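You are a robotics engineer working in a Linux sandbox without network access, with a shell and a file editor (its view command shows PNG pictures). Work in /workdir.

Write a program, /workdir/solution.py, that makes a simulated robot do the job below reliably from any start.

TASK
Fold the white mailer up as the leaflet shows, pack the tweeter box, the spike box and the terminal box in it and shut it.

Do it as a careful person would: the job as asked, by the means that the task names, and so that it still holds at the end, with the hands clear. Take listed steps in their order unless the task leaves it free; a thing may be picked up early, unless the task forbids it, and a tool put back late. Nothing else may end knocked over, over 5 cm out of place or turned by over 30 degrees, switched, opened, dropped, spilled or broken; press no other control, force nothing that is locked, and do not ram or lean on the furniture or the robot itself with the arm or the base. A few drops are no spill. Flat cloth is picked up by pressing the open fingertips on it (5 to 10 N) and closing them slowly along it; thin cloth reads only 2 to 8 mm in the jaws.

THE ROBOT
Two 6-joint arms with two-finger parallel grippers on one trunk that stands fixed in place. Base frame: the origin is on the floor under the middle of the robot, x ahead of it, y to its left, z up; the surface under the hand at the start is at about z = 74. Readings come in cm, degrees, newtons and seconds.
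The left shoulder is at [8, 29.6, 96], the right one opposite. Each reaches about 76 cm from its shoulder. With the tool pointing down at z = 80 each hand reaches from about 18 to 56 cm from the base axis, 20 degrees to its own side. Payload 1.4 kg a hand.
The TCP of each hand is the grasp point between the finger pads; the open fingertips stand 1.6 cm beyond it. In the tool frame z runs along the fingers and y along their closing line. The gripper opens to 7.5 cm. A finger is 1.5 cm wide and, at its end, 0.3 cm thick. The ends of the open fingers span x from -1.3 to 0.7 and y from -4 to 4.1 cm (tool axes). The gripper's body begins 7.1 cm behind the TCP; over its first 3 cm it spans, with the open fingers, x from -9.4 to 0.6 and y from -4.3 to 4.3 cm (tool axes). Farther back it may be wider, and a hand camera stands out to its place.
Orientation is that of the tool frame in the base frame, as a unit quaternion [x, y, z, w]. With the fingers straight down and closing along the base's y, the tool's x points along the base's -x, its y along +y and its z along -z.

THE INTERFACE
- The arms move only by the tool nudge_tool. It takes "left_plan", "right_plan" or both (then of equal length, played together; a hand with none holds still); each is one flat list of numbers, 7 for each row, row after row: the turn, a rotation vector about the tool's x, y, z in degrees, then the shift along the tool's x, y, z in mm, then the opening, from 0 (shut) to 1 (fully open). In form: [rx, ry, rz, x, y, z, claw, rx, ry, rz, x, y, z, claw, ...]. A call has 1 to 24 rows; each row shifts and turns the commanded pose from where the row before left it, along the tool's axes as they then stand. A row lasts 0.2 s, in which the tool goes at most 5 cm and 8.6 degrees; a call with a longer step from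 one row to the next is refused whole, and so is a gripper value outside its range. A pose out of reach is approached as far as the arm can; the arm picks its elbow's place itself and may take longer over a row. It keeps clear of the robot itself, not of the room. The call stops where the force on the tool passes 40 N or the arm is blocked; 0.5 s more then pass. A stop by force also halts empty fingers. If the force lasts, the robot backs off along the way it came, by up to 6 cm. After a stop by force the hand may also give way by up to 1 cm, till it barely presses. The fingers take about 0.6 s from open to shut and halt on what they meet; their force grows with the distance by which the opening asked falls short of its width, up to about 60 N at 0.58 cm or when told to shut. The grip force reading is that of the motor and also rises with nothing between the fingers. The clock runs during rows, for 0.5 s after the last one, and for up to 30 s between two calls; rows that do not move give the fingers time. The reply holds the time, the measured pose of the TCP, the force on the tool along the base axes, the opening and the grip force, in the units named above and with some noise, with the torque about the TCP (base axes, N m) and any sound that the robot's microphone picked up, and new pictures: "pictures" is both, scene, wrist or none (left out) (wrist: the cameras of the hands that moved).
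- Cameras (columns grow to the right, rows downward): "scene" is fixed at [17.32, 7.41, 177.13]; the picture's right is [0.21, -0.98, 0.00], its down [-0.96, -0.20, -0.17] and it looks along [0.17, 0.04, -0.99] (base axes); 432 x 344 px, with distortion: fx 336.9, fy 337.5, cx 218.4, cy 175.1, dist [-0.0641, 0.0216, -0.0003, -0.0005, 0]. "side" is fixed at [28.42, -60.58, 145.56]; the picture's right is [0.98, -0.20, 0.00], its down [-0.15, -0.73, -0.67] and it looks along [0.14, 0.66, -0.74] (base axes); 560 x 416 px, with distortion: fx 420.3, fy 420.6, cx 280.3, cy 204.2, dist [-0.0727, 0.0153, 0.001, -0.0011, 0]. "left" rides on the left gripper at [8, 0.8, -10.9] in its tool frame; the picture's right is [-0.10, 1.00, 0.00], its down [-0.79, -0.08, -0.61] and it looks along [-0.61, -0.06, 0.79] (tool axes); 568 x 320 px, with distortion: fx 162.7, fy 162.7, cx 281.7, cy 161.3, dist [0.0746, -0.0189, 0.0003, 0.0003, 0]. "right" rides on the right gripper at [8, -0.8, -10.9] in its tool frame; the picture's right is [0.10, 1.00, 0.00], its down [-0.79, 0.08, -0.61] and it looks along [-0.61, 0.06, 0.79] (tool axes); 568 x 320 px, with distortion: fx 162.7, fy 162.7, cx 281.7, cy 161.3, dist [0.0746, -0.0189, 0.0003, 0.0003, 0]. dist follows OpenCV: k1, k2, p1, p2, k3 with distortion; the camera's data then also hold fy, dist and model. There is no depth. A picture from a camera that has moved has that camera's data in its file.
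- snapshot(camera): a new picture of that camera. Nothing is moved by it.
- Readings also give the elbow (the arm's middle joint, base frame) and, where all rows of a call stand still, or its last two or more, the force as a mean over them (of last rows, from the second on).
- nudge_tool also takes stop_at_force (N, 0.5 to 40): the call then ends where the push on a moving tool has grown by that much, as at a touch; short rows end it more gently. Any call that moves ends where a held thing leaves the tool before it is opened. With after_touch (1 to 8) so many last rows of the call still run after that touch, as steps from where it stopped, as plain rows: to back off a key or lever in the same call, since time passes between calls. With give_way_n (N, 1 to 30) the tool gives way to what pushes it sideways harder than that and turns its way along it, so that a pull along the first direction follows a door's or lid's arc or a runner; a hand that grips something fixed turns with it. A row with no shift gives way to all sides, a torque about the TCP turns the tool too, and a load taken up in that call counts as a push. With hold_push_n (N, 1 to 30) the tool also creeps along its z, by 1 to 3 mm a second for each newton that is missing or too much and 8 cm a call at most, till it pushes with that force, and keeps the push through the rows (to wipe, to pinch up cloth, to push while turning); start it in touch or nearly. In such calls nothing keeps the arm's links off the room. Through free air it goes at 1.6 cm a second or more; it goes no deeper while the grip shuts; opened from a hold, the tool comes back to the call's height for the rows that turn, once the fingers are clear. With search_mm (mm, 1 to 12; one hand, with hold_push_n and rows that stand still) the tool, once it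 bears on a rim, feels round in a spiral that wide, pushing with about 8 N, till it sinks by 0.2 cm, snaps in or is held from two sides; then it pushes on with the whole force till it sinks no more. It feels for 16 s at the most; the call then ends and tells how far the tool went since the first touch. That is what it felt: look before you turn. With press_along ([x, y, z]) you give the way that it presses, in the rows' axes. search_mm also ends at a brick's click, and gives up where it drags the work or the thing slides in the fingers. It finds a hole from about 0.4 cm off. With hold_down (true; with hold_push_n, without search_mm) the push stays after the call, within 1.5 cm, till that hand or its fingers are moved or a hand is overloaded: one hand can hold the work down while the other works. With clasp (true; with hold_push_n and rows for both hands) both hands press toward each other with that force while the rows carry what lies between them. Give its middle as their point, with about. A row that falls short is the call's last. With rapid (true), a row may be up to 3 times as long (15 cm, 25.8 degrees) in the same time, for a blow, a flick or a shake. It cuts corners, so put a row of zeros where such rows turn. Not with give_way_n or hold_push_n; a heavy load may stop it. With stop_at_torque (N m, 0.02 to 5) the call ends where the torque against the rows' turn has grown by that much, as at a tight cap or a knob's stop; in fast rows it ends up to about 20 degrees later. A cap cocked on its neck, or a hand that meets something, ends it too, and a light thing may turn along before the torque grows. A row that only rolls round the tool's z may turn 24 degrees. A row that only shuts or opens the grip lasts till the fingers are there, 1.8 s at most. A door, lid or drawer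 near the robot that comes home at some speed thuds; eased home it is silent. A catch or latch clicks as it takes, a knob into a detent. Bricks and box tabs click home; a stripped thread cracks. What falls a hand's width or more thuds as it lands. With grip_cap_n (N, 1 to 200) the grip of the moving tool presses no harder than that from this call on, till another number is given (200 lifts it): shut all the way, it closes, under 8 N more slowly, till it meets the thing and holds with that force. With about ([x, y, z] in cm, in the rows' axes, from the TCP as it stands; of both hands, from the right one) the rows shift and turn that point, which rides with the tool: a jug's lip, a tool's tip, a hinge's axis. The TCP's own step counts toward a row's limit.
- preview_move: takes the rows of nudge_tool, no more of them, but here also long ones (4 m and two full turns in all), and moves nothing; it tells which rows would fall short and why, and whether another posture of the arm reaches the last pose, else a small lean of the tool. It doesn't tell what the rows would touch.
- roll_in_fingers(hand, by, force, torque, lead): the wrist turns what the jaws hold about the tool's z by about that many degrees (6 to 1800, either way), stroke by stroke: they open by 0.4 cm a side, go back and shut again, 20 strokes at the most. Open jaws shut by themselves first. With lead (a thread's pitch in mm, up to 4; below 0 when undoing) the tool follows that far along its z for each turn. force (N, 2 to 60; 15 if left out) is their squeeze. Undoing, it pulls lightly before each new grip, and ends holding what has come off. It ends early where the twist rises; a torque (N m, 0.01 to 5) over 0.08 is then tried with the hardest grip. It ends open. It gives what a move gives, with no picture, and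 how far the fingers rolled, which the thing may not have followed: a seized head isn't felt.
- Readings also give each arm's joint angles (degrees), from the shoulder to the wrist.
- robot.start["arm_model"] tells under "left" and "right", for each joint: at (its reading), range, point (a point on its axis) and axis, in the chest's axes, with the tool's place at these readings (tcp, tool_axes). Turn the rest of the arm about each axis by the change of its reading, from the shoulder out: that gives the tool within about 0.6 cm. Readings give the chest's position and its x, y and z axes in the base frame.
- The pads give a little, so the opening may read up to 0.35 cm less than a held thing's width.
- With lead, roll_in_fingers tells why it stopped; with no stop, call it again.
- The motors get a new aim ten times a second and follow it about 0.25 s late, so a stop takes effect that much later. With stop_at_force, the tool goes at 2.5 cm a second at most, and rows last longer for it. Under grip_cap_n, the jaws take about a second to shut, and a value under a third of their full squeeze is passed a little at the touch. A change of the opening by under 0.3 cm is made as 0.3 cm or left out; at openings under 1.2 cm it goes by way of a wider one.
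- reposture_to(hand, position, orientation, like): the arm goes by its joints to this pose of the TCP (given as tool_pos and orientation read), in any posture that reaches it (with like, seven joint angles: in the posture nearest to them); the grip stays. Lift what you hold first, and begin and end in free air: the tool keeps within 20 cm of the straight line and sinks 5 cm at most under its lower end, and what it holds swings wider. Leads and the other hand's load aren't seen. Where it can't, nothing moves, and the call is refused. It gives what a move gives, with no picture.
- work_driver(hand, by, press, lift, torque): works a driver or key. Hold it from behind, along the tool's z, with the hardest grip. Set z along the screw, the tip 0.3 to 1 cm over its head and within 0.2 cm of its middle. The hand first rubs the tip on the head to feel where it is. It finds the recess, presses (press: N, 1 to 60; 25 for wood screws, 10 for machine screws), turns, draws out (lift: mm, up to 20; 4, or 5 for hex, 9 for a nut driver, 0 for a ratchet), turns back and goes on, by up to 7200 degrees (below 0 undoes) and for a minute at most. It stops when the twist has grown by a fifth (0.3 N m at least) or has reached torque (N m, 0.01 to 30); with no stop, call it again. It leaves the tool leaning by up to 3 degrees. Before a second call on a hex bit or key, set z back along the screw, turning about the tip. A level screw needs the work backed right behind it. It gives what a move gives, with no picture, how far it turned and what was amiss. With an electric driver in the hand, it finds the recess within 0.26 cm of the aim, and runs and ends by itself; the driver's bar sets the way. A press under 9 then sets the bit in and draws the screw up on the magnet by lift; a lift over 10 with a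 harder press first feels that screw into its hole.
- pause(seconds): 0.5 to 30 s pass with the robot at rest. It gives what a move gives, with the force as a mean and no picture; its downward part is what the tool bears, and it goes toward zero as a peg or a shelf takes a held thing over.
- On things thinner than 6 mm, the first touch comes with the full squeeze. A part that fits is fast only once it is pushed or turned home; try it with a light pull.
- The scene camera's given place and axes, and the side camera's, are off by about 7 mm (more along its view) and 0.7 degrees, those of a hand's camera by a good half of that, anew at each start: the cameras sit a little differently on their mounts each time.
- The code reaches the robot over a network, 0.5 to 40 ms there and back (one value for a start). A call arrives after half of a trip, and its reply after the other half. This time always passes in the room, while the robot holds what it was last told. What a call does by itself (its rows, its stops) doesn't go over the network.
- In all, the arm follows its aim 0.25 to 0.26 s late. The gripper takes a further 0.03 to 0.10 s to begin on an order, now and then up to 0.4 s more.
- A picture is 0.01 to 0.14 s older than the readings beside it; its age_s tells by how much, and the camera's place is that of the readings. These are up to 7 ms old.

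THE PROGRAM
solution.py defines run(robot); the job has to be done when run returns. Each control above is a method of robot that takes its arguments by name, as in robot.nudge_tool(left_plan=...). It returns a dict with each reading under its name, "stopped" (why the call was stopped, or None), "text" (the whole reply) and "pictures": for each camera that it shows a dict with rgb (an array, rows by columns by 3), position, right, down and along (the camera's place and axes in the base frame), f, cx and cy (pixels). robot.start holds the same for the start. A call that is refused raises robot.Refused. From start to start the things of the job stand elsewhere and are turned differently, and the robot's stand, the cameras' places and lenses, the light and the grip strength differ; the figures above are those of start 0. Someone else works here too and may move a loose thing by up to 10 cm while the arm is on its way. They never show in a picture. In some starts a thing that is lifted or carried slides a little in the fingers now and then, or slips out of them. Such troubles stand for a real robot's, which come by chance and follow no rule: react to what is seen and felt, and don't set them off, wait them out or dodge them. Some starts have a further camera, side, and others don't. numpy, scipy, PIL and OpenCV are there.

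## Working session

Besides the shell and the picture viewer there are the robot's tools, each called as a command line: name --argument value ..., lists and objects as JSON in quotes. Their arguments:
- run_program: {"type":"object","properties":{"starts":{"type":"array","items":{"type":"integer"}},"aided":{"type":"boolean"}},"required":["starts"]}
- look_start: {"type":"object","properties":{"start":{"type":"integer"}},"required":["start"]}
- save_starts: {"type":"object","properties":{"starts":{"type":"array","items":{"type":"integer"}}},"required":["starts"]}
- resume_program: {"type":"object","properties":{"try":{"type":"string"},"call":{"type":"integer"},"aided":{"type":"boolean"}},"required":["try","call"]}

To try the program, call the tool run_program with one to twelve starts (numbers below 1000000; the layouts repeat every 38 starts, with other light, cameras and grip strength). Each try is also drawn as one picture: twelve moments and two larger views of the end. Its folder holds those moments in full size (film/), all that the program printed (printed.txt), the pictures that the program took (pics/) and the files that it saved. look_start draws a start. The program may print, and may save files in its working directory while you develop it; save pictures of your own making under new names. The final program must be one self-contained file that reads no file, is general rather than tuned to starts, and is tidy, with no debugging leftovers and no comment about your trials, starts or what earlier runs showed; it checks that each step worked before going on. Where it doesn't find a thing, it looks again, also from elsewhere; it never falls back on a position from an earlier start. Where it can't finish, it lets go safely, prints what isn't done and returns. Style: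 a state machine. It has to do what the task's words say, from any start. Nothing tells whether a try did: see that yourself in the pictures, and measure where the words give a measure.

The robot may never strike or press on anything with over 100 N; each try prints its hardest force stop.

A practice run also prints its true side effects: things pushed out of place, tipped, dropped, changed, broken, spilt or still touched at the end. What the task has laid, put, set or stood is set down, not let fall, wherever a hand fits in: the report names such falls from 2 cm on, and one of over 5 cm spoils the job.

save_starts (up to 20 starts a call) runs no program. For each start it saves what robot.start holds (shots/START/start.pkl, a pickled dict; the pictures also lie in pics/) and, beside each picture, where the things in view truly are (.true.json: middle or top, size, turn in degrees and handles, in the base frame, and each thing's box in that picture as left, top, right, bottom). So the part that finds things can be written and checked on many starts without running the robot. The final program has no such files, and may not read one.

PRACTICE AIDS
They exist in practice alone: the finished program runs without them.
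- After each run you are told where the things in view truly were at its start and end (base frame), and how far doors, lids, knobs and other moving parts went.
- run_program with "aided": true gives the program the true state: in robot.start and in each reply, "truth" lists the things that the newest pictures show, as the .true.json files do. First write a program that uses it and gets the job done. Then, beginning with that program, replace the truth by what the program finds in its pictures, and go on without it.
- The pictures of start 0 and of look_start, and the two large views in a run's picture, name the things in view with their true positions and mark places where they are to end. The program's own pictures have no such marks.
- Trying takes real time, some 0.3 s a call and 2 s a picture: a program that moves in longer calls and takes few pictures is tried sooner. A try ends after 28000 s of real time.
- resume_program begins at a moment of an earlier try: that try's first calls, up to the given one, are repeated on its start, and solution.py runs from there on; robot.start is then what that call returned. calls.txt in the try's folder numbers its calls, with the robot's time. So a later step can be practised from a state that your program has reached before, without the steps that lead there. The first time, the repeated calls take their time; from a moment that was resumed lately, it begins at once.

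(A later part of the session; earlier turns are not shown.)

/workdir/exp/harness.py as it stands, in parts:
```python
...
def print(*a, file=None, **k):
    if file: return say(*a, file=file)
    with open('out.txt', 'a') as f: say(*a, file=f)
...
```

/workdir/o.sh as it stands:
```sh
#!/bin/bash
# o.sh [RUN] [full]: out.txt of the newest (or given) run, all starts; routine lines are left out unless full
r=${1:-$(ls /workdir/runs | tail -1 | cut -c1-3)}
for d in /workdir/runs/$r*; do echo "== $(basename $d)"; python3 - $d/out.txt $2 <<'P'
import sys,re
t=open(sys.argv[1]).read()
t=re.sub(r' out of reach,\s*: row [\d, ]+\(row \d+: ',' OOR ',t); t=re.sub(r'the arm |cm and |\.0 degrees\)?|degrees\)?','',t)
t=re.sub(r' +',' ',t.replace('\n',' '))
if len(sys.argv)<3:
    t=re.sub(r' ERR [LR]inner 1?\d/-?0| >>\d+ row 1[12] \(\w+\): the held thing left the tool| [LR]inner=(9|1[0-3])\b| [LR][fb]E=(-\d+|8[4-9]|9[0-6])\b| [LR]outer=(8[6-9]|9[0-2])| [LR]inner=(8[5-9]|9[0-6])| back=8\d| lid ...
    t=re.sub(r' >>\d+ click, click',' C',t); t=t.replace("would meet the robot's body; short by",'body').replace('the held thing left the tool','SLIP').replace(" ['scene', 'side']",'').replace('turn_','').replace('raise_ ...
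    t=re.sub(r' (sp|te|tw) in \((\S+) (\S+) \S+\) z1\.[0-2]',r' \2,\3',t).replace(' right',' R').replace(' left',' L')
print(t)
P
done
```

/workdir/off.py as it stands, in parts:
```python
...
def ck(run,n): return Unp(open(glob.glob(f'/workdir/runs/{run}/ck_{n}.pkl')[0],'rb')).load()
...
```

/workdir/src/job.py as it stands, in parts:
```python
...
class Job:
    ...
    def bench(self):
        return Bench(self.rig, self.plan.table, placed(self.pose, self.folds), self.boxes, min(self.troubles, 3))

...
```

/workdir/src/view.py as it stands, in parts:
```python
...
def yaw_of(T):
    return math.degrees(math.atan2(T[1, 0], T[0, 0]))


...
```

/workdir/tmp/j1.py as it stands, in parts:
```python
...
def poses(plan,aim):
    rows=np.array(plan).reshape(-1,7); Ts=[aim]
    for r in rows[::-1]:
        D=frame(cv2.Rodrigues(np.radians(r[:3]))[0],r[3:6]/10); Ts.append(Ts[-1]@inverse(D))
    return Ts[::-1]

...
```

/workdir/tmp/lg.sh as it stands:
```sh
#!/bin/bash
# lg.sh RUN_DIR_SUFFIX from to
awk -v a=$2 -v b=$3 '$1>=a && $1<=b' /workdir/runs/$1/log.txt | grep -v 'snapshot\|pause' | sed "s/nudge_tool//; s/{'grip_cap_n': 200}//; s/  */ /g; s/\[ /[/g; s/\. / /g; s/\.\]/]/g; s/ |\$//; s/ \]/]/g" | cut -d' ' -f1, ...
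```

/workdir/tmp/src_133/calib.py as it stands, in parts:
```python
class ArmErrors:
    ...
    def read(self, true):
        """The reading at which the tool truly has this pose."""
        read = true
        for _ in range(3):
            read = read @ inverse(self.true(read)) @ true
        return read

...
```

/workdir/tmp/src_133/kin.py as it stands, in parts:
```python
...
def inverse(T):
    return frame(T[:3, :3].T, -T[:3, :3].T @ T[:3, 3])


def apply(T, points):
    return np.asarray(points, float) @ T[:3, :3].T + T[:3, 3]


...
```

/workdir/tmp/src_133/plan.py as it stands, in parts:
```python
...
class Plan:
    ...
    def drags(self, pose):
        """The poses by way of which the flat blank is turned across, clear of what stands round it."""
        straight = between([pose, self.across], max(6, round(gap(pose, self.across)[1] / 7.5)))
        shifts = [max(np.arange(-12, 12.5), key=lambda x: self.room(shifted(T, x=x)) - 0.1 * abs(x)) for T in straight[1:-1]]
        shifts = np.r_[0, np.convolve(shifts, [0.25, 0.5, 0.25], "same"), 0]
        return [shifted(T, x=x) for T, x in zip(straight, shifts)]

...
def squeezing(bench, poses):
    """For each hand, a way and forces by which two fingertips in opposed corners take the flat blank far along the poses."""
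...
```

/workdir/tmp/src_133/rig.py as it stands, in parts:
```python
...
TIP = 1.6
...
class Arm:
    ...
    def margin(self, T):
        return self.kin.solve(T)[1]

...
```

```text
truly, at the end (base frame, cm): white mailer middle [39.0, 0.2, 74.1], turned -90.0 degrees; tweeter box middle [39.2, 0.6, 75.2], turned 179.0 degrees; white mailer inside top [39.4, 0.2, 74.3], turned -90.0 degrees; spike box middle [39.3, 6.2, 75.1], turned 179.0 degrees; terminal box middle [39.4, -5.3, 75.1], turned -179.0 degrees; white mailer left wall top middle [39.0, 10.2, 81.5], turned to 79.7 degrees (shut 90.0, open 0.0); white mailer right wall top middle [38.9, -9.8, 81.5], turned to 79.2 degrees (shut 90.0, open 0.0); white mailer left front ear middle [35.8, 10.2, 77.7], turned to 89.5 degrees (shut 90.0, open 0.0); white mailer left outer wall middle [39.0, 10.5, 77.8], turned to 89.7 degrees (shut 90.0, open 0.0); white mailer left inner wall middle [39.0, 9.8, 78.0], turned to 99.6 degrees (shut 90.0, open 0.0); white mailer left lid wing middle [39.2, 9.3, 78.5], turned to 92.2 degrees (shut 90.0, open 0.0); white mailer right outer wall middle [38.9, -10.2, 77.8], turned to 89.7 degrees (shut 90.0, open 0.0); white mailer right front ear middle [35.6, -9.8, 77.7], turned to 89.5 degrees (shut 90.0, open 0.0); white mailer right inner wall middle [38.9, -9.5, 78.0], turned to 100.1 degrees (shut 90.0, open 0.0); white mailer right lid wing middle [39.0, -8.9, 78.5], turned to 93.5 degrees (shut 90.0, open 0.0); white mailer left back ear middle [42.2, 10.2, 77.6], turned to 89.5 degrees (shut 90.0, open 0.0)
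truly, parts that move: white mailer right wall top turns from 90 (shut) to 0 (open) degrees: 0 at the start, -0.5 to 80.8 on the way, 79.2 at the end; white mailer left front ear turns from 90 (shut) to 0 (open) degrees: -0 at the start, -34.7 to 151.4 on the way, 89.5 at the end; white mailer right inner wall turns from 90 (shut) to 0 (open) degrees: 0 at the start, 0 to 131 on the way, 100.1 at the end; white mailer left outer wall turns from 90 (shut) to 0 (open) degrees: -0 at the start, -0.1 to 90.4 on the way, 89.7 at the end; white mailer right back ear turns from 90 (shut) to 0 (open) degrees: 0 at the start, -72.5 to 160 on the way, 89.5 at the end; white mailer right outer wall turns from 90 (shut) to 0 (open) degrees: -0 at the start, -0.1 to 90.4 on the way, 89.7 at the end; white mailer front wall turns from 90 (shut) to 0 (open) degrees: -0 at the start, -0 to 149.1 on the way, 89.3 at the end; white mailer left wall top turns from 90 (shut) to 0 (open) degrees: 0 at the start, -0.6 to 81.1 on the way, 79.7 at the end
DONE

start 102: the program ran to its end; ended at 1045 s after 637 calls; force stops 0; side effects: none; picture: runs/145_start102/film.png
truly, at the start (base frame, cm): white mailer middle [27.1, 9.8, 74.1], turned -94.0 degrees; tweeter box middle [24.7, 43.1, 74.9], turned -5.0 degrees; white mailer inside top [27.5, 9.8, 74.3], turned -94.0 degrees; spike box middle [33.2, -30.6, 74.8], turned -93.0 degrees; terminal box middle [35.9, -16.9, 74.8], turned 94.0 degrees; white mailer left back ear middle [37.3, 21.8, 74.1], turned to 0.0 degrees (shut 90.0, open 0.0); white mailer left outer wall middle [28.0, 23.8, 74.1], turned to -0.0 degrees (shut 90.0, open 0.0); white mailer right inner wall middle [25.7, -12.0, 74.1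], turned to 0.0 degrees (shut 90.0, open 0.0); white mailer right wall top middle [25.9, -8.1, 74.1], turned to 0.0 degrees (shut 90.0, open 0.0); white mailer left wall top middle [28.2, 27.8, 74.1], turned to 0.0 degrees (shut 90.0, open 0.0); white mailer right back ear middle [35.7, -3.4, 74.1], turned to 0.0 degrees (shut 90.0, open 0.0); white mailer right outer wall middle [26.2, -4.2, 74.1], turned to -0.0 degrees (shut 90.0, open 0.0); white mailer left inner wall middle [28.5, 31.7, 74.1], turned to 0.0 degrees (shut 90.0, open 0.0); white mailer back wall middle [36.6, 9.2, 74.1], turned to -0.0 degrees (shut 90.0, open 0.0); white mailer left lid wing middle [46.7, 20.5, 74.1], turned to 0.0 degrees (shut 90.0, open 0.0); white mailer left front ear middle [18.5, 23.0, 74.1], turned to -0.0 degrees (shut 90.0, open 0.0)
truly, at the end (base frame, cm): white mailer middle [38.9, 0.5, 74.1], turned -88.0 degrees; tweeter box middle [39.0, 0.7, 75.2], turned -89.0 degrees; white mailer inside top [39.3, 0.5, 74.3], turned -88.0 degrees; spike box middle [39.5, 6.3, 75.1], turned 0.0 degrees; terminal box middle [39.5, -5.1, 75.1], turned 3.0 degrees; white mailer left wall top middle [38.7, 10.5, 81.5], turned to 83.2 degrees (shut 90.0, open 0.0); white mailer right wall top middle [39.2, -9.5, 81.5], turned to 85.8 degrees (shut 90.0, open 0.0); white mailer right outer wall middle [39.2, -9.9, 77.8], turned to 89.6 degrees (shut 90.0, open 0.0); white mailer left outer wall middle [38.7, 10.8, 77.8], turned to 89.7 degrees (shut 90.0, open 0.0); white mailer left front ear middle [35.4, 10.4, 77.7], turned to 89.5 degrees (shut 90.0, open 0.0); white mailer left inner wall middle [38.7, 10.1, 77.9], turned to 96.2 degrees (shut 90.0, open 0.0); white mailer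 right inner wall middle [39.2, -9.2, 77.9], turned to 93.6 degrees (shut 90.0, open 0.0); white mailer right lid wing middle [39.3, -8.7, 78.5], turned to 90.9 degrees (shut 90.0, open 0.0); white mailer left lid wing middle [38.8, 9.6, 78.5], turned to 91.8 degrees (shut 90.0, open 0.0); white mailer left back ear middle [41.8, 10.6, 77.6], turned to 89.5 degrees (shut 90.0, open 0.0); white mailer right back ear middle [42.4, -9.4, 77.6], turned to 89.5 degrees (shut 90.0, open 0.0)
truly, parts that move: white mailer left back ear turns from 90 (shut) to 0 (open) degrees: 0 at the start, -74.6 to 154.9 on the way, 89.5 at the end; white mailer left outer wall turns from 90 (shut) to 0 (open) degrees: -0 at the start, -0.1 to 90.4 on the way, 89.7 at the end; white mailer right inner wall turns from 90 (shut) to 0 (open) degrees: 0 at the start, 0 to 128.9 on the way, 93.6 at the end; white mailer right wall top turns from 90 (shut) to 0 (open) degrees: 0 at the start, -0.8 to 87.8 on the way, 85.8 at the end; white mailer left wall top turns from 90 (shut) to 0 (open) degrees: 0 at the start, -0.3 to 85.1 on the way, 83.2 at the end; white mailer right back ear turns from 90 (shut) to 0 (open) degrees: 0 at the start, -74.6 to 152.4 on the way, 89.5 at the end; white mailer right outer wall turns from 90 (shut) to 0 (open) degrees: -0 at the start, -0 to 90.4 on the way, 89.6 at the end; white mailer left inner wall turns from 90 (shut) to 0 (open) degrees: 0 at the start, 0 to 131.9 on the way, 96.2 at the end
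DONE

start 103: the program ran to its end; ended at 1005 s after 602 calls; force stops 0; side effects: none; picture: runs/145_start103/film.png
truly, at the start (base frame, cm): white mailer middle [30.1, 6.2, 74.1], turned -99.0 degrees; tweeter box middle [41.8, 37.3, 74.9], turned -43.0 degrees; white mailer inside top [30.5, 6.2, 74.3], turned -99.0 degrees; spike box middle [31.1, -32.8, 74.8], turned -104.0 degrees; terminal box middle [39.9, -20.6, 74.8], turned 5.0 degrees; white mailer right wall top middle [27.4, -11.5, 74.1], turned to 0.0 degrees (shut 90.0, open 0.0); white mailer right outer wall middle [28.0, -7.6, 74.1], turned to -0.0 degrees (shut 90.0, open 0.0); white mailer right inner wall middle [26.8, -15.4, 74.1], turned to 0.0 degrees (shut 90.0, open 0.0); white mailer right back ear middle [37.5, -7.7, 74.1], turned to 0.0 degrees (shut 90.0, open 0.0); white mailer left outer wall middle [32.3, 20.1, 74.1], turned to -0.0 degrees (shut 90.0, open 0.0); white mailer right front ear middle [18.9, -4.8, 74.1], turned to -0.0 degrees (shut 90.0, open 0.0); white mailer left front ear middle [22.8, 20.2, 74.1], turned to -0.0 degrees (shut 90.0, open 0.0); white mailer left wall top middle [32.9, 24.0, 74.1], turned to 0.0 degrees (shut 90.0, open 0.0); white mailer right lid wing middle [47.0, -8.4, 74.1], turned to 0.0 degrees (shut 90.0, open 0.0); white mailer left inner wall middle [33.5, 27.9, 74.1], turned to 0.0 degrees (shut 90.0, open 0.0); white mailer left back ear middle [41.4, 17.3, 74.1], turned to 0.0 degrees (shut 90.0, open 0.0)
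truly, at the end (base frame, cm): white mailer middle [38.7, -0.3, 74.1], turned -90.0 degrees; tweeter box middle [39.5, -0.3, 75.2], turned 89.0 degrees; white mailer inside top [39.1, -0.3, 74.3], turned -90.0 degrees; spike box middle [39.4, 5.5, 75.1], turned 180.0 degrees; terminal box middle [39.2, -6.1, 75.1], turned 1.0 degrees; white mailer left wall top middle [38.8, 9.7, 81.5], turned to 81.6 degrees (shut 90.0, open 0.0); white mailer right wall top middle [38.7, -10.3, 81.5], turned to 83.0 degrees (shut 90.0, open 0.0); white mailer left outer wall middle [38.8, 10.1, 77.8], turned to 89.7 degrees (shut 90.0, open 0.0); white mailer left front ear middle [35.5, 9.7, 77.7], turned to 89.5 degrees (shut 90.0, open 0.0); white mailer right outer wall middle [38.7, -10.6, 77.8], turned to 89.7 degrees (shut 90.0, open 0.0); white mailer left inner wall middle [38.8, 9.3, 78.0], turned to 97.8 degrees (shut 90.0, open 0.0); white mailer right front ear middle [35.4, -10.3, 77.7], turned to 89.5 degrees (shut 90.0, open 0.0); white mailer left lid wing middle [38.9, 8.7, 78.5], turned to 93.6 degrees (shut 90.0, open 0.0); white mailer right inner wall middle [38.7, -9.9, 77.9], turned to 96.3 degrees (shut 90.0, open 0.0); white mailer right lid wing middle [38.9, -9.3, 78.5], turned to 93.3 degrees (shut 90.0, open 0.0); white mailer left back ear middle [41.9, 9.7, 77.6], turned to 89.5 degrees (shut 90.0, open 0.0)
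truly, parts that move: white mailer right wall top turns from 90 (shut) to 0 (open) degrees: 0 at the start, -0.7 to 85.1 on the way, 83 at the end; white mailer right outer wall turns from 90 (shut) to 0 (open) degrees: -0 at the start, -0 to 90.4 on the way, 89.7 at the end; white mailer right inner wall turns from 90 (shut) to 0 (open) degrees: 0 at the start, 0 to 128.7 on the way, 96.3 at the end; white mailer right back ear turns from 90 (shut) to 0 (open) degrees: 0 at the start, -73.2 to 160.6 on the way, 89.5 at the end; white mailer left outer wall turns from 90 (shut) to 0 (open) degrees: -0 at the start, -0.1 to 90.4 on the way, 89.7 at the end; white mailer right front ear turns from 90 (shut) to 0 (open) degrees: -0 at the start, -28.3 to 154.4 on the way, 89.5 at the end; white mailer left front ear turns from 90 (shut) to 0 (open) degrees: -0 at the start, -28.3 to 155.6 on the way, 89.5 at the end; white mailer left wall top turns from 90 (shut) to 0 (open) degrees: 0 at the start, -0.6 to 83.4 on the way, 81.6 at the end
DONE

start 104: the program ran to its end; ended at 983 s after 610 calls; force stops 0; side effects: none; picture: runs/145_start104/film.png
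truly, at the start (base frame, cm): white mailer middle [35.5, 1.8, 74.1], turned -90.0 degrees; tweeter box middle [50.2, 34.7, 74.9], turned 11.0 degrees; white mailer inside top [35.9, 1.8, 74.3], turned -90.0 degrees; spike box middle [58.6, -23.6, 74.8], turned 80.0 degrees; terminal box middle [41.7, -29.9, 74.8], turned 43.0 degrees; white mailer right outer wall middle [35.5, -12.2, 74.1], turned to -0.0 degrees (shut 90.0, open 0.0); white mailer right front ear middle [26.1, -10.9, 74.1], turned to -0.0 degrees (shut 90.0, open 0.0); white mailer left outer wall middle [35.4, 15.8, 74.1], turned to -0.0 degrees (shut 90.0, open 0.0); white mailer left front ear middle [26.0, 14.4, 74.1], turned to -0.0 degrees (shut 90.0, open 0.0); white mailer right wall top middle [35.5, -16.2, 74.1], turned to 0.0 degrees (shut 90.0, open 0.0); white mailer left wall top middle [35.4, 19.8, 74.1], turned to 0.0 degrees (shut 90.0, open 0.0); white mailer right inner wall middle [35.5, -20.1, 74.1], turned to 0.0 degrees (shut 90.0, open 0.0); white mailer left inner wall middle [35.4, 23.7, 74.1], turned to 0.0 degrees (shut 90.0, open 0.0); white mailer front wall middle [25.9, 1.8, 74.1], turned to -0.0 degrees (shut 90.0, open 0.0); white mailer left back ear middle [44.8, 14.5, 74.1], turned to 0.0 degrees (shut 90.0, open 0.0); white mailer right back ear middle [44.9, -10.8, 74.1], turned to 0.0 degrees (shut 90.0, open 0.0)
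truly, at the end (base frame, cm): white mailer middle [39.5, -0.6, 74.1], turned -91.0 degrees; tweeter box middle [40.1, -0.2, 75.2], turned 179.0 degrees; white mailer inside top [39.9, -0.6, 74.3], turned -91.0 degrees; spike box middle [40.0, 5.6, 75.1], turned -1.0 degrees; terminal box middle [40.1, -6.1, 75.1], turned 1.0 degrees; white mailer right wall top middle [39.4, -10.6, 81.5], turned to 85.8 degrees (shut 90.0, open 0.0); white mailer left wall top middle [39.6, 9.4, 81.5], turned to 81.1 degrees (shut 90.0, open 0.0); white mailer right outer wall middle [39.4, -10.9, 77.8], turned to 89.6 degrees (shut 90.0, open 0.0); white mailer right front ear middle [36.1, -10.6, 77.7], turned to 89.5 degrees (shut 90.0, open 0.0); white mailer right inner wall middle [39.4, -10.2, 77.9], turned to 93.6 degrees (shut 90.0, open 0.0); white mailer right lid wing middle [39.6, -9.7, 78.5], turned to 92.3 degrees (shut 90.0, open 0.0); white mailer left outer wall middle [39.6, 9.8, 77.8], turned to 89.7 degrees (shut 90.0, open 0.0); white mailer left front ear middle [36.3, 9.5, 77.7], turned to 89.5 degrees (shut 90.0, open 0.0); white mailer left inner wall middle [39.6, 9.0, 78.0], turned to 98.2 degrees (shut 90.0, open 0.0); white mailer right back ear middle [42.6, -10.6, 77.6], turned to 89.5 degrees (shut 90.0, open 0.0); white mailer left lid wing middle [39.8, 8.4, 78.5], turned to 93.4 degrees (shut 90.0, open 0.0)
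truly, parts that move: white mailer right outer wall turns from 90 (shut) to 0 (open) degrees: -0 at the start, -0.1 to 90.4 on the way, 89.6 at the end; white mailer right front ear turns from 90 (shut) to 0 (open) degrees: -0 at the start, -34.8 to 158 on the way, 89.5 at the end; white mailer left outer wall turns from 90 (shut) to 0 (open) degrees: -0 at the start, -0.1 to 90.4 on the way, 89.7 at the end; white mailer left front ear turns from 90 (shut) to 0 (open) degrees: -0 at the start, -34.8 to 157.9 on the way, 89.5 at the end; white mailer right wall top turns from 90 (shut) to 0 (open) degrees: 0 at the start, -0.5 to 87.1 on the way, 85.8 at the end; white mailer left wall top turns from 90 (shut) to 0 (open) degrees: 0 at the start, -0.7 to 82.3 on the way, 81.1 at the end; white mailer right inner wall turns from 90 (shut) to 0 (open) degrees: 0 at the start, 0 to 131 on the way, 93.6 at the end; white mailer left inner wall turns from 90 (shut) to 0 (open) degrees: 0 at the start, 0 to 132.9 on the way, 98.2 at the end
DONE
```

```bash
cd /workdir; ./o.sh
```

```text
== 145_start100
#0 survey table 17.5 -39.5 67.5 (40.0 -3.0 0) (29.5 10.2 -95) #74 park spike R (59.0 -34.0 -4) #111 park terminal R (31.0 -35.0 -11) #153 park tweeter L (31.0 44.0 119) >>159 L OOR body 0.4 0 >>160 L OOR body 0.9 0 >>161 L OOR body 1.4 1 #180 blank >>186 L OOR would meet the other arm; short by 0.7 0 moved to (38.8 -4.3 -9) #200 blank moved (1.3 2.3 9) #218 rfront front=18 #238 rback lid=10 #258 sback #283 sfront #304 slide moved (-0.1 -0.5 0) #320 ears R #348 ears L #377 roll R C #416 roll L C #455 pack spike -5.9,0.5 #484 pack terminal 5.5,0.1 #510 pack tweeter -0.2,0.5 #535 bend_tuck tuck=53 #555 wing L Lwing=95 #570 wing R Rwing=97 #585 shut G 39,112(41,112)/40,109 M(0.1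 0.1 -0) G 52,109(50,110)/49,109 M(0.1 0.1 -0) G 48,110(50,112)/49,108 M(0.1 0.1 -0) G 52,107(50,113)/51,107 M(0.1 0.1 -0) G 53,111(49,118)/51,111 M(0.2 0.2 -0) >>627 row 1 (right): SLIP G 54,111(46,121)/51,111 M(0.2 0.5 1) lid=27 tuck=66 Rwing=92 #645 shut G 48,96(45,102)/47,95 M(0.1 0.2 0) G 48,103(45,110)/47,101 M(0.1 0.2 0) G 48,106(40,114)/46,106 M(0.1 0.3 1) G 46,111(34,119)/44,110 M(0.2 0.4 2) G 50,116(41,125)/48,117 M(0.2 0.4 2) lid=90 tuck=86 DONE t=1084 real 2169 
== 145_start101
#0 survey table 17.5 -49.5 58.5 (40.0 -3.0 0) (29.6 -3.3 -102) ['scene'] #75 park tweeter L (42.0 46.0 24) #98 blank >>105 L OOR would meet the other arm; short by 0.4 0 moved to (39.7 -4.8 -9) #118 blank moved (0.0 2.8 10) #135 rfront front=17 #154 rback lid=10 #173 sback #197 sfront #217 slide moved (-0.5 -0.5 0) #233 ears R #260 ears L #287 roll R C #324 roll L C #362 pack spike -5.9,0.2 #389 pack terminal pack: the terminal box has moved #406 pack terminal 5.1,0.4 #430 pack tweeter -0.4,-0.1 #454 bend_tuck tuck=55 #472 wing L Lwing=91 #486 wing R Rwing=93 #500 shut G 39,112(41,111)/38,112 M(0.2 -0.1 -0) G 49,113(49,112)/46,113 M(0.2 -0.1 -0) >>527 row 2 (right): SLIP lid=91 tuck=85 DONE t=949 real 1900 
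== 145_start102
#0 survey table 17.5 -39.5 67.5 (40.0 -3.0 0) (27.3 9.2 -94) ['scene'] #74 park terminal R (59.0 -33.0 177) #99 blank >>105 row 1 (left): was blocked (hand on something outside) >>106 L OOR would meet the other arm; short by 2.1 4 >>106 R OOR would meet the other arm; short by 1.9 3 >>106 row 2 (left): was blocked (hand on something outside) turn blank: stopped in row 2 (left hand): was blocked (hand on something outside) moved to (37.0 -6.5 -18) #120 blank moved to (40.9 -2.1 2) #138 rfront front=16 #157 rback lid=10 #177 sback #201 sfront #221 slide moved (0.1 -1.0 0) #247 park spike R (60.0 -23.0 -173) #273 ears R #300 ears L #327 roll R C #365 roll L C #400 pack spike -5.3,0.7 #427 pack terminal 5.5,0.3 #452 pack tweeter >>463 row 7 (left): SLIP pack: stopped in row 7 (left hand): SLIP tw now (29.2 38.5 -25) #473 pack tweeter -0.1,-0.0 #497 bend_tuck tuck=52 #517 wing L Lwing=96 #531 wing R Rwing=92 #546 shut G 45,110(44,109)/43,108 M(0.1 0.1 -0) G 53,109(50,112)/50,111 M(0.1 0.1 -0) G 54,108(51,112)/50,111 M(0.1 0.1 -0) G 51,111(49,115)/49,114 M(0.1 0.1 -0) G 51,108(48,119)/50,117 M(0.1 0.1 -0) G 50,110(44,121)/48,119 M(0.1 0.1 -0) lid=24 tuck=69 Lwing=92 #594 shut G 46,106(45,105)/44,105 M(0.0 -0.1 -1) G 47,109(46,108)/44,108 M(0.0 -0.1 -1) G 51,113(49,113)/48,114 M(0.0 0.0 -0) lid=91 tuck=85 DONE t=1045 real 2078 
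== 145_start103
#0 survey table 17.5 -44.5 64.5 (40.0 -3.0 0) (30.2 6.5 -99) ['scene'] #77 park terminal R (55.0 -34.0 -5) #115 park tweeter L (43.0 46.0 23) #140 blank >>146 row 1 (left): was blocked (hand on something outside) >>147 L OOR would meet the other arm; short by 0.6 1 >>147 R OOR would meet the other arm; short by 2.1 3 >>148 R OOR would meet the other arm; short by 0.4 0 >>149 L OOR would meet the other arm; short by 1.7 0 moved to (36.5 -4.7 -12) #161 blank moved to (40.9 -2.2 1) #178 rfront front=17 #197 rback lid=6 #216 sback #240 sfront #260 slide moved (-0.1 -0.7 1) #275 ears R #302 ears L #329 roll R C Rinner=2 ERR Rinner 2/90 #365 roll L Louter=50 Linner=57 #405 roll L C #431 pack spike -5.7,0.5 #459 pack terminal 5.6,0.4 #484 pack tweeter -0.1,0.5 #508 bend_tuck tuck=54 #526 wing L Lwing=94 #541 wing R Rwing=99 #555 shut G 36,117(40,111)/34,118 M(0.1 -0.2 -0) G 46,120(49,114)/41,122 M(0.1 -0.3 -0) >>583 row 2 (right): SLIP >>586 row 1 (right): SLIP lid=91 tuck=86 moved (-0.2 -0.5 -0) DONE t=1005 real 2012 
== 145_start104
#0 survey table 21.5 -49.5 58.5 (40.0 -3.0 0) (34.8 2.1 -90) ['scene'] #72 park spike R (55.0 -34.0 -5) #108 park terminal R (31.0 -43.0 -27) #147 park tweeter L (55.0 36.0 7) #171 blank moved to (40.2 -2.3 4) #191 rfront front=17 #210 rback lid=7 #229 sback >>239 the R forearm leant on something, up to 5 N #253 sfront #273 slide moved (0.1 -0.8 -0) #289 ears R #316 ears L #343 roll R C #382 roll L C #417 pack spike >>429 row 6 (right): SLIP pack: stopped in row 6 (right hand): SLIP sp now (38.4 -24.3 -0) #443 pack spike -5.9,0.4 #470 pack terminal 5.3,0.5 #494 pack tweeter -0.3,0.4 #517 bend_tuck tuck=53 #535 wing L Lwing=95 #549 wing R Rwing=95 #563 shut G 42,113(42,111)/38,113 M(0.2 -0.3 -0) G? 49,113(49,113)/45,116 M(0.2 -0.3 -0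) >>589 row 2 (right): SLIP lid=91 tuck=85 DONE t=983 real 1957 
== 145_start91
#0 survey table 15.5 -34.5 72.5 (37.0 -3.0 0) (33.1 17.2 -148) ['scene'] #73 park spike R (31.0 -31.0 -2) #138 park terminal R (60.0 -29.0 -179) #177 park tweeter L (30.0 45.0 32) #202 blank >>208 R OOR is stretched; short by 1.1 0 NOT SEEN False NOT SEEN True NOT SEEN False NOT SEEN True NOT SEEN False NOT SEEN True NOT SEEN False NOT SEEN True GIVE UP the mailer is not to be seen lying on the table t=308 real 874 
== 145_start94
#0 survey table 17.5 -48.5 58.5 (40.0 -3.0 0) (26.6 -9.5 -87) #74 park spike R (55.0 -34.0 -5) #112 park terminal R (31.0 -42.0 -26) park: the terminal box has moved #143 park tweeter L (42.0 46.0 24) #168 blank >>169 R OOR body 1.4 7 moved to (38.5 -1.9 -4) #191 rfront front=17 #211 rback lid=8 #231 sback #256 sfront #277 slide #293 ears R #321 ears L #349 roll R C #389 roll L >>409 row 7 (left): SLIP C #428 pack spike -5.8,0.4 #456 pack terminal 5.1,0.2 #482 pack tweeter -0.2,0.5 #507 bend_tuck tuck=55 #528 wing L Lwing=94 #543 wing R Rwing=96 #558 shut G 43,110(41,110)/39,110 M(-0.0 -0.0 0) G 50,117(50,117)/47,119 M(-0.0 0.0 1) lid=90 tuck=86 moved (0.2 -0.5 -1) DONE t=956 real 1915 
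== 145_start95
#0 survey table 21.5 -54.5 53.5 (40.0 -3.0 0) (37.8 -12.6 -70) #74 park spike R (51.0 -44.0 -17) #113 park tweeter L (55.0 35.0 6) park: the tweeter box has moved #145 park tweeter L (55.0 35.0 6) #169 blank moved to (40.3 -1.9 1) #190 rfront front=18 #210 rback lid=9 #230 sback #255 sfront #276 slide moved (-0.2 -0.5 1) #292 ears R #320 ears L #348 roll R C #383 roll L C #420 pack spike -5.8,0.5 #447 pack terminal 5.3,0.3 #472 pack tweeter -0.2,0.6 #498 bend_tuck tuck=54 #517 wing L Lwing=93 #532 wing R Rwing=95 #548 shut G 35,120(40,114)/30,122 M(0.1 -0.5 -1) G 35,120(44,109)/34,120 M(0.1 -0.5 -1) G 41,117(49,100)/39,117 M(0.1 -0.8 -1) G 49,115(55,99)/44,117 M(0.1 -0.8 -1) >>584 row 2 (right): SLIP lid=91 tuck=85 moved (0.3 -1.1 -2) DONE t=954 real 1911 
== 145_start96
#0 survey table 27.5 -44.5 63.5 (40.0 -3.0 0) (43.4 3.3 -96) #74 park spike R (54.0 -38.0 -9) #100 blank moved to (40.6 -2.0 2) #121 rfront front=18 #141 rback lid=10 #162 sback #187 sfront #208 slide #225 ears R #253 ears L #281 roll R C #319 roll L C #357 pack spike >>370 thud >>370 row 6 (right): SLIP pack: stopped in row 6 (right hand): SLIP sp now (39.6 -12.6 1) #384 pack spike pack: no hand can take the spike box #396 pack spike pack: no hand can take the spike box #408 pack spike pack: no hand can take the spike box #420 pack spike pack: no hand can take the spike box GIVE UP pack failed again and again t=756 real 1556 
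== 145_start97
#0 survey table 16.5 -34.5 73.5 (38.0 -3.0 0) (27.7 14.2 -122) #88 park spike R (34.0 -2.0 45) #126 park spike R (61.0 -30.0 0) park: the spike box has moved sp MISSEEN (31.4 -2.0 131) true (33.7 -2.2 45) #156 park spike R (61.0 -30.0 0) park: the spike box has moved sp MISSEEN (30.3 -3.0 145) true (33.7 -2.2 45) #186 park spike R (61.0 -30.0 0) park: the spike box is not in the fingers moved (0.6 0.2 -0) sp now (33.4 -2.4 44) #222 park spike R (61.0 -30.0 0) park: the spike box has moved sp MISSEEN (31.4 -1.9 125) true (33.6 -2.2 41) GIVE UP park failed again and again t=240 real 594 
== 145_start98
#0 survey table 18.5 -44.5 63.5 (40.0 -3.0 0) (33.6 0.0 -83) ['scene'] #73 park terminal R (55.0 -34.0 -5) #98 blank moved to (40.6 -2.5 3) #116 rfront front=18 #136 rback lid=6 #155 sback >>165 the R forearm leant on something, up to 4 N #179 sfront #200 slide moved (-0.3 -0.5 0) #215 ears R #242 ears L #269 roll R >>289 row 5 (right): SLIP C #308 roll L >>328 row 7 (left): SLIP C #345 pack spike -5.8,0.4 #373 pack terminal 5.5,-0.1 #398 pack tweeter -0.2,0.0 #423 bend_tuck tuck=54 #443 wing L Lwing=93 #457 wing R Rwing=96 #472 shut G 41,116(42,111)/36,115 M(0.2 -0.1 -0) G 45,119(48,115)/41,121 M(0.1 -0.3 -1) >>498 row 2 (right): SLIP lid=91 tuck=90 moved (0.0 -0.5 -1) DONE t=887 real 1736 
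== 145_start99
#0 survey table 31.5 -39.5 68.5 (42.0 -3.0 0) (50.1 17.1 42) #74 park spike R (59.0 -33.0 -3) park: the spike box is not in the fingers sp now (58.9 -21.4 73) #107 park spike R (59.0 -33.0 -3) #136 park terminal R (51.0 -2.0 32) #183 park terminal L (57.0 44.0 15) #209 blank moved to (41.6 -2.8 2) #228 rfront front=18 #249 rback lid=7 #269 sback >>279 the R forearm leant on something, up to 5 N #294 sfront #316 slide #333 ears R #361 ears L #389 roll R C #426 roll L >>448 row 4 (left): SLIP C #466 pack spike -5.7,0.2 #493 pack terminal 5.5,0.5 #520 pack tweeter -0.1,0.3 #545 bend_tuck tuck=53 #564 wing L Lwing=92 #579 wing R Rwing=93 #595 shut G 39,113(42,109)/37,113 M(0.2 -0.1 -0) G 46,119(49,113)/45,118 M(0.1 -0.1 -0) >>622 row 1 (right): SLIP >>624 row 2 (right): SLIP lid=91 tuck=90 DONE t=1001 real 2050 
```

```bash
cd /workdir; tmp/lg.sh 145_start91 202 215 | cut -c1-230; cat > tmp/b91.py <<'P'
exec(open('/workdir/off.py').read())
job=ck('145_start91',202); job.rig.work=np.eye(4)
b=job.bench(); poses=job.plan.drags(job.pose)
W=squeezing(b,poses)
print([ (round(T[0,3]),round(T[1,3]),round(yaw_of(T))) for T in poses])
for h,(way,f) in W.items():
    print(h,apply(inverse(poses[0]),apply(way[1],[0,0,TIP])))
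    print('  ',[tuple(apply(T,[0,0,TIP])[:2].round().astype(int).tolist()) for T in way])
    print('  ',[round(job.rig.arms[h].margin(T)) for T in way])
    print('  ',[round(np.degrees(np.arccos(-T[2,2]))) for T in way])
P
python3 tmp/b91.py; ls runs/145_start91/film; cat src/mailer.py
```

```text
203 l [54.3 12.6 77.6] z [8 -3] aim [54.1 12.7 77.6] F [0 1 1] g 0.0 | r [27.2 -3.5 77.6] z [-3 -4] aim [27.1 -3.7 77.6] F [1 -0 0] g 0.0 | 
204 l [50.8 11 73.8] z [4 -1] aim [45.9 10 71.7] F [7 2 8] g 0.0 | r [31.3 -0.4 74] z [-1 -2] aim [33.4 1.9 73.6] F [-3 -4 6] g 0.0 | 
205 {'hold_push_n': 3} l [46.5 17.7 74] z [-5 -2] aim [43.7 18.6 72.5] F [4 -1 6] g 0.0 | r [39.9 -3.5 73.9] z [-4 -1] aim [42.7 -1.5 73.2] F [-6 -4 4] g 0.0 | 
206 {'hold_push_n': 3} l [39.8 21.2 74] z [-0 -2] aim [36.7 21 73] F [5 2 3] g 0.0 | r [45.8 1.3 74] z [6 6] aim [48.4 5.1 72.9] F [-2 -4 4] g 0.0 | 
207 {'hold_push_n': 3} l [39.6 21.2 73.9] z [2 -1] aim [35.9 20.3 73] F [6 4 3] g 0.0 | r [46.2 1.7 74] z [8 6] aim [49.5 6.3 72.6] F [-2 -4 10] g 0.0 | 
208 l [37.8 21.9 73.9] z [5 0] aim [32.9 20.5 73] F [8 7 3] g 0.0 | r [46 2.1 71.8] z [2 2] aim [52.5 9.3 72.6] F [-4 -6 5] g 0.0 | 
209 l [37.2 23.4 80.9] z [5 1] aim [37.2 22.7 80.9] F [1 0 0] g 0.0 | r [49.1 4.6 78] z [12 14] aim [46.6 1.3 78.8] F [-1 -0 -2] g 0.0 | 
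210 l [35.3 28.7 93.8] z [11 -1] aim [35.3 29 93.4] F [0 -0 -0] g 0.0 | r [35.4 -28.9 93.4] z [13 2] aim [35.3 -29 93.4] F [2 1 1] g 0.0 | 
211 reposture_to {'hand': 'left', 'position': [35.19997604389845, 29.144021783511683, 95.59302916734073], 'like': [1.8, 3.3, 0.0, 105.8, 59.3, 89.7, 2.0], 'orientation': [-0.0049593622263221435, 0.9949841068566193, -0.003296001439
212 reposture_to {'hand': 'right', 'position': [34.81284265672197, -29.41639994501181, 95.01495946665841], 'like': [0.5, 4.7, 0.0, 106.1, 58.9, 88.2, 0.7], 'orientation': [-0.0028893709998971387, 0.9977262088517477, -0.00215491209
[(33, 17, -149), (33, 16, -141), (33, 15, -134), (33, 14, -126), (32, 13, -119), (31, 12, -111), (31, 11, -104), (30, 10, -97), (30, 9, -89), (30, 8, -82), (30, 7, -74), (31, 6, -67), (32, 5, -59), (33, 4, -52), (35, 3, -45), (36, 2, -37), (36, 1, -30), (36, 0, -22), (37, -1, -15), (37, -2, -7), (37, -3, 0)]
left [-12.41  14.34   0.04]
   [(54, 13), (51, 11), (52, 13), (52, 14), (51, 16), (49, 18), (48, 19), (46, 20), (45, 21), (43, 22), (41, 23), (40, 23), (38, 23), (37, 23), (36, 23)]
   [12, 11, 11, 11, 13, 18, 23, 28, 35, 38, 42, 45, 47, 50, 51]
   [9, 4, 4, 3, 1, 2, 4, 6, 6, 6, 6, 6, 5, 5, 5]
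right [12.81 14.29  0.08]
   [(27, -4), (30, -2), (32, -3), (34, -4), (36, -5), (38, -5), (39, -5), (40, -5), (42, -4), (44, -3), (46, -1), (47, 0), (49, 1), (50, 2), (52, 3)]
   [46, 40, 39, 37, 35, 33, 28, 24, 19, 13, 11, 12, 12, 13, 13]
   [6, 6, 6, 6, 6, 6, 6, 5, 3, 0, 4, 8, 13, 17, 21]
00_0s.png
01_16s.png
02_36s.png
03_71s.png
04_90s.png
05_105s.png
06_128s.png
07_151s.png
08_184s.png
09_243s.png
10_276s.png
11_308s.png


CARD = 0.3
SIDES = {"left": -1, "right": 1}
WALLS = {-1: "front", 1: "back"}


def blank_panels():
    """The flat blank, in cm about the middle of its base, y toward the lid: parent, hinge point, way out, outline."""
    def across(half, y0, y1):
        return [(-half, y0), (half, y0), (half, y1), (-half, y1)]

    tuck = [(8.7, 24.66), (8.7, 29.0), (8.45, 30.05), (7.5, 31.03), (6.4, 31.3)]
    panels = {
        "base": (None, None, None, across(10.33, -5.9, 5.9)),
        "front": ("base", (0, -5.9), -Y, across(9.99, -13.15, -5.9)),
        "back": ("base", (0, 5.9), Y, across(9.99, 5.9, 13.22)),
        "lid": ("back", (0, 13.22), Y, across(9.22, 13.22, 24.66)),
        "tuck": ("lid", (0, 24.66), Y, tuck + [(-x, y) for x, y in tuck[::-1]]),
    }
    ear = [(9.99, 6.15), (15.35, 6.15), (15.35, 11.35), (12.8, 12.8), (9.99, 12.95)]
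    right = {
        "front ear": ("front", (9.99, -9.6), [(x, -y) for x, y in ear[::-1]]),
        "back ear": ("back", (9.99, 9.6), ear),
        "outer": ("base", (10.33, 0), [(10.33, -6.02), (17.63, -6.02), (17.63, 6.02), (10.33, 6.02)]),
        "top": ("outer", (17.63, 0), [(17.63, -6.02), (18.31, -5.6), (18.31, 5.6), (17.63, 6.02)]),
        "inner": ("top", (18.31, 0), [(18.31, -5.6), (25.3, -5.3), (25.3, 5.3), (18.31, 5.6)]),
        "wing": ("lid", (9.22, 18.8), [(9.22, 13.5), (10.9, 13.96), (12.2, 14.6), (13.55, 15.8), (15.5, 18.3),
                                      (15.5, 21.7), (9.22, 23.95)]),
    }
    for side, s in SIDES.items():
        for name, (parent, (px, py), outline) in right.items():
            parent = f"{side} {parent}" if parent in right else parent
            panels[f"{side} {name}"] = (parent, (s * px, py), s * X, [(s * x, y) for x, y in outline[::s]])
    return panels


PANELS = blank_panels()
FOLDS = [name for name in PANELS if not name.endswith(("base", "top"))]
OUTLINES = {name: np.array([(x, y, CARD / 2) for x, y in panel[3]]) for name, panel in PANELS.items()}
CORNERS = np.vstack(list(OUTLINES.values()))
HINGES = {name: [hinge((*point, CARD / 2), np.cross(out, Z), angle) - np.eye(4) for angle in (90, 180)]
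          for name, (parent, point, out, _) in PANELS.items() if parent}


def panel_frames(folds):
    """For fold angles (degrees, 0 flat; numbers or arrays), the motion that takes each panel from the flat blank to its place.

    The narrow top of a side wall is taken to be bent as far as its inner part."""
    frames = {"base": np.eye(4)}
    for name, (quarter, half) in HINGES.items():
        angle = np.radians(folds.get(name.replace("top", "inner"), 0.0))[..., None, None]
        frames[name] = frames[PANELS[name][0]] @ (np.eye(4) + np.sin(angle) * (quarter - half / 2) + (1 - np.cos(angle)) * half / 2)
    return frames


def depth_inside(outline, points):
    """How far points lie inside a convex outline (below 0 outside)."""
    a = outline[:, :2]
    edge = np.roll(a, -1, 0) - a
    inward = np.c_[-edge[:, 1], edge[:, 0]] / np.linalg.norm(edge, axis=1)[:, None]
    return (np.asarray(points)[..., :2] @ inward.T - (a * inward).sum(1)).min(-1)
```

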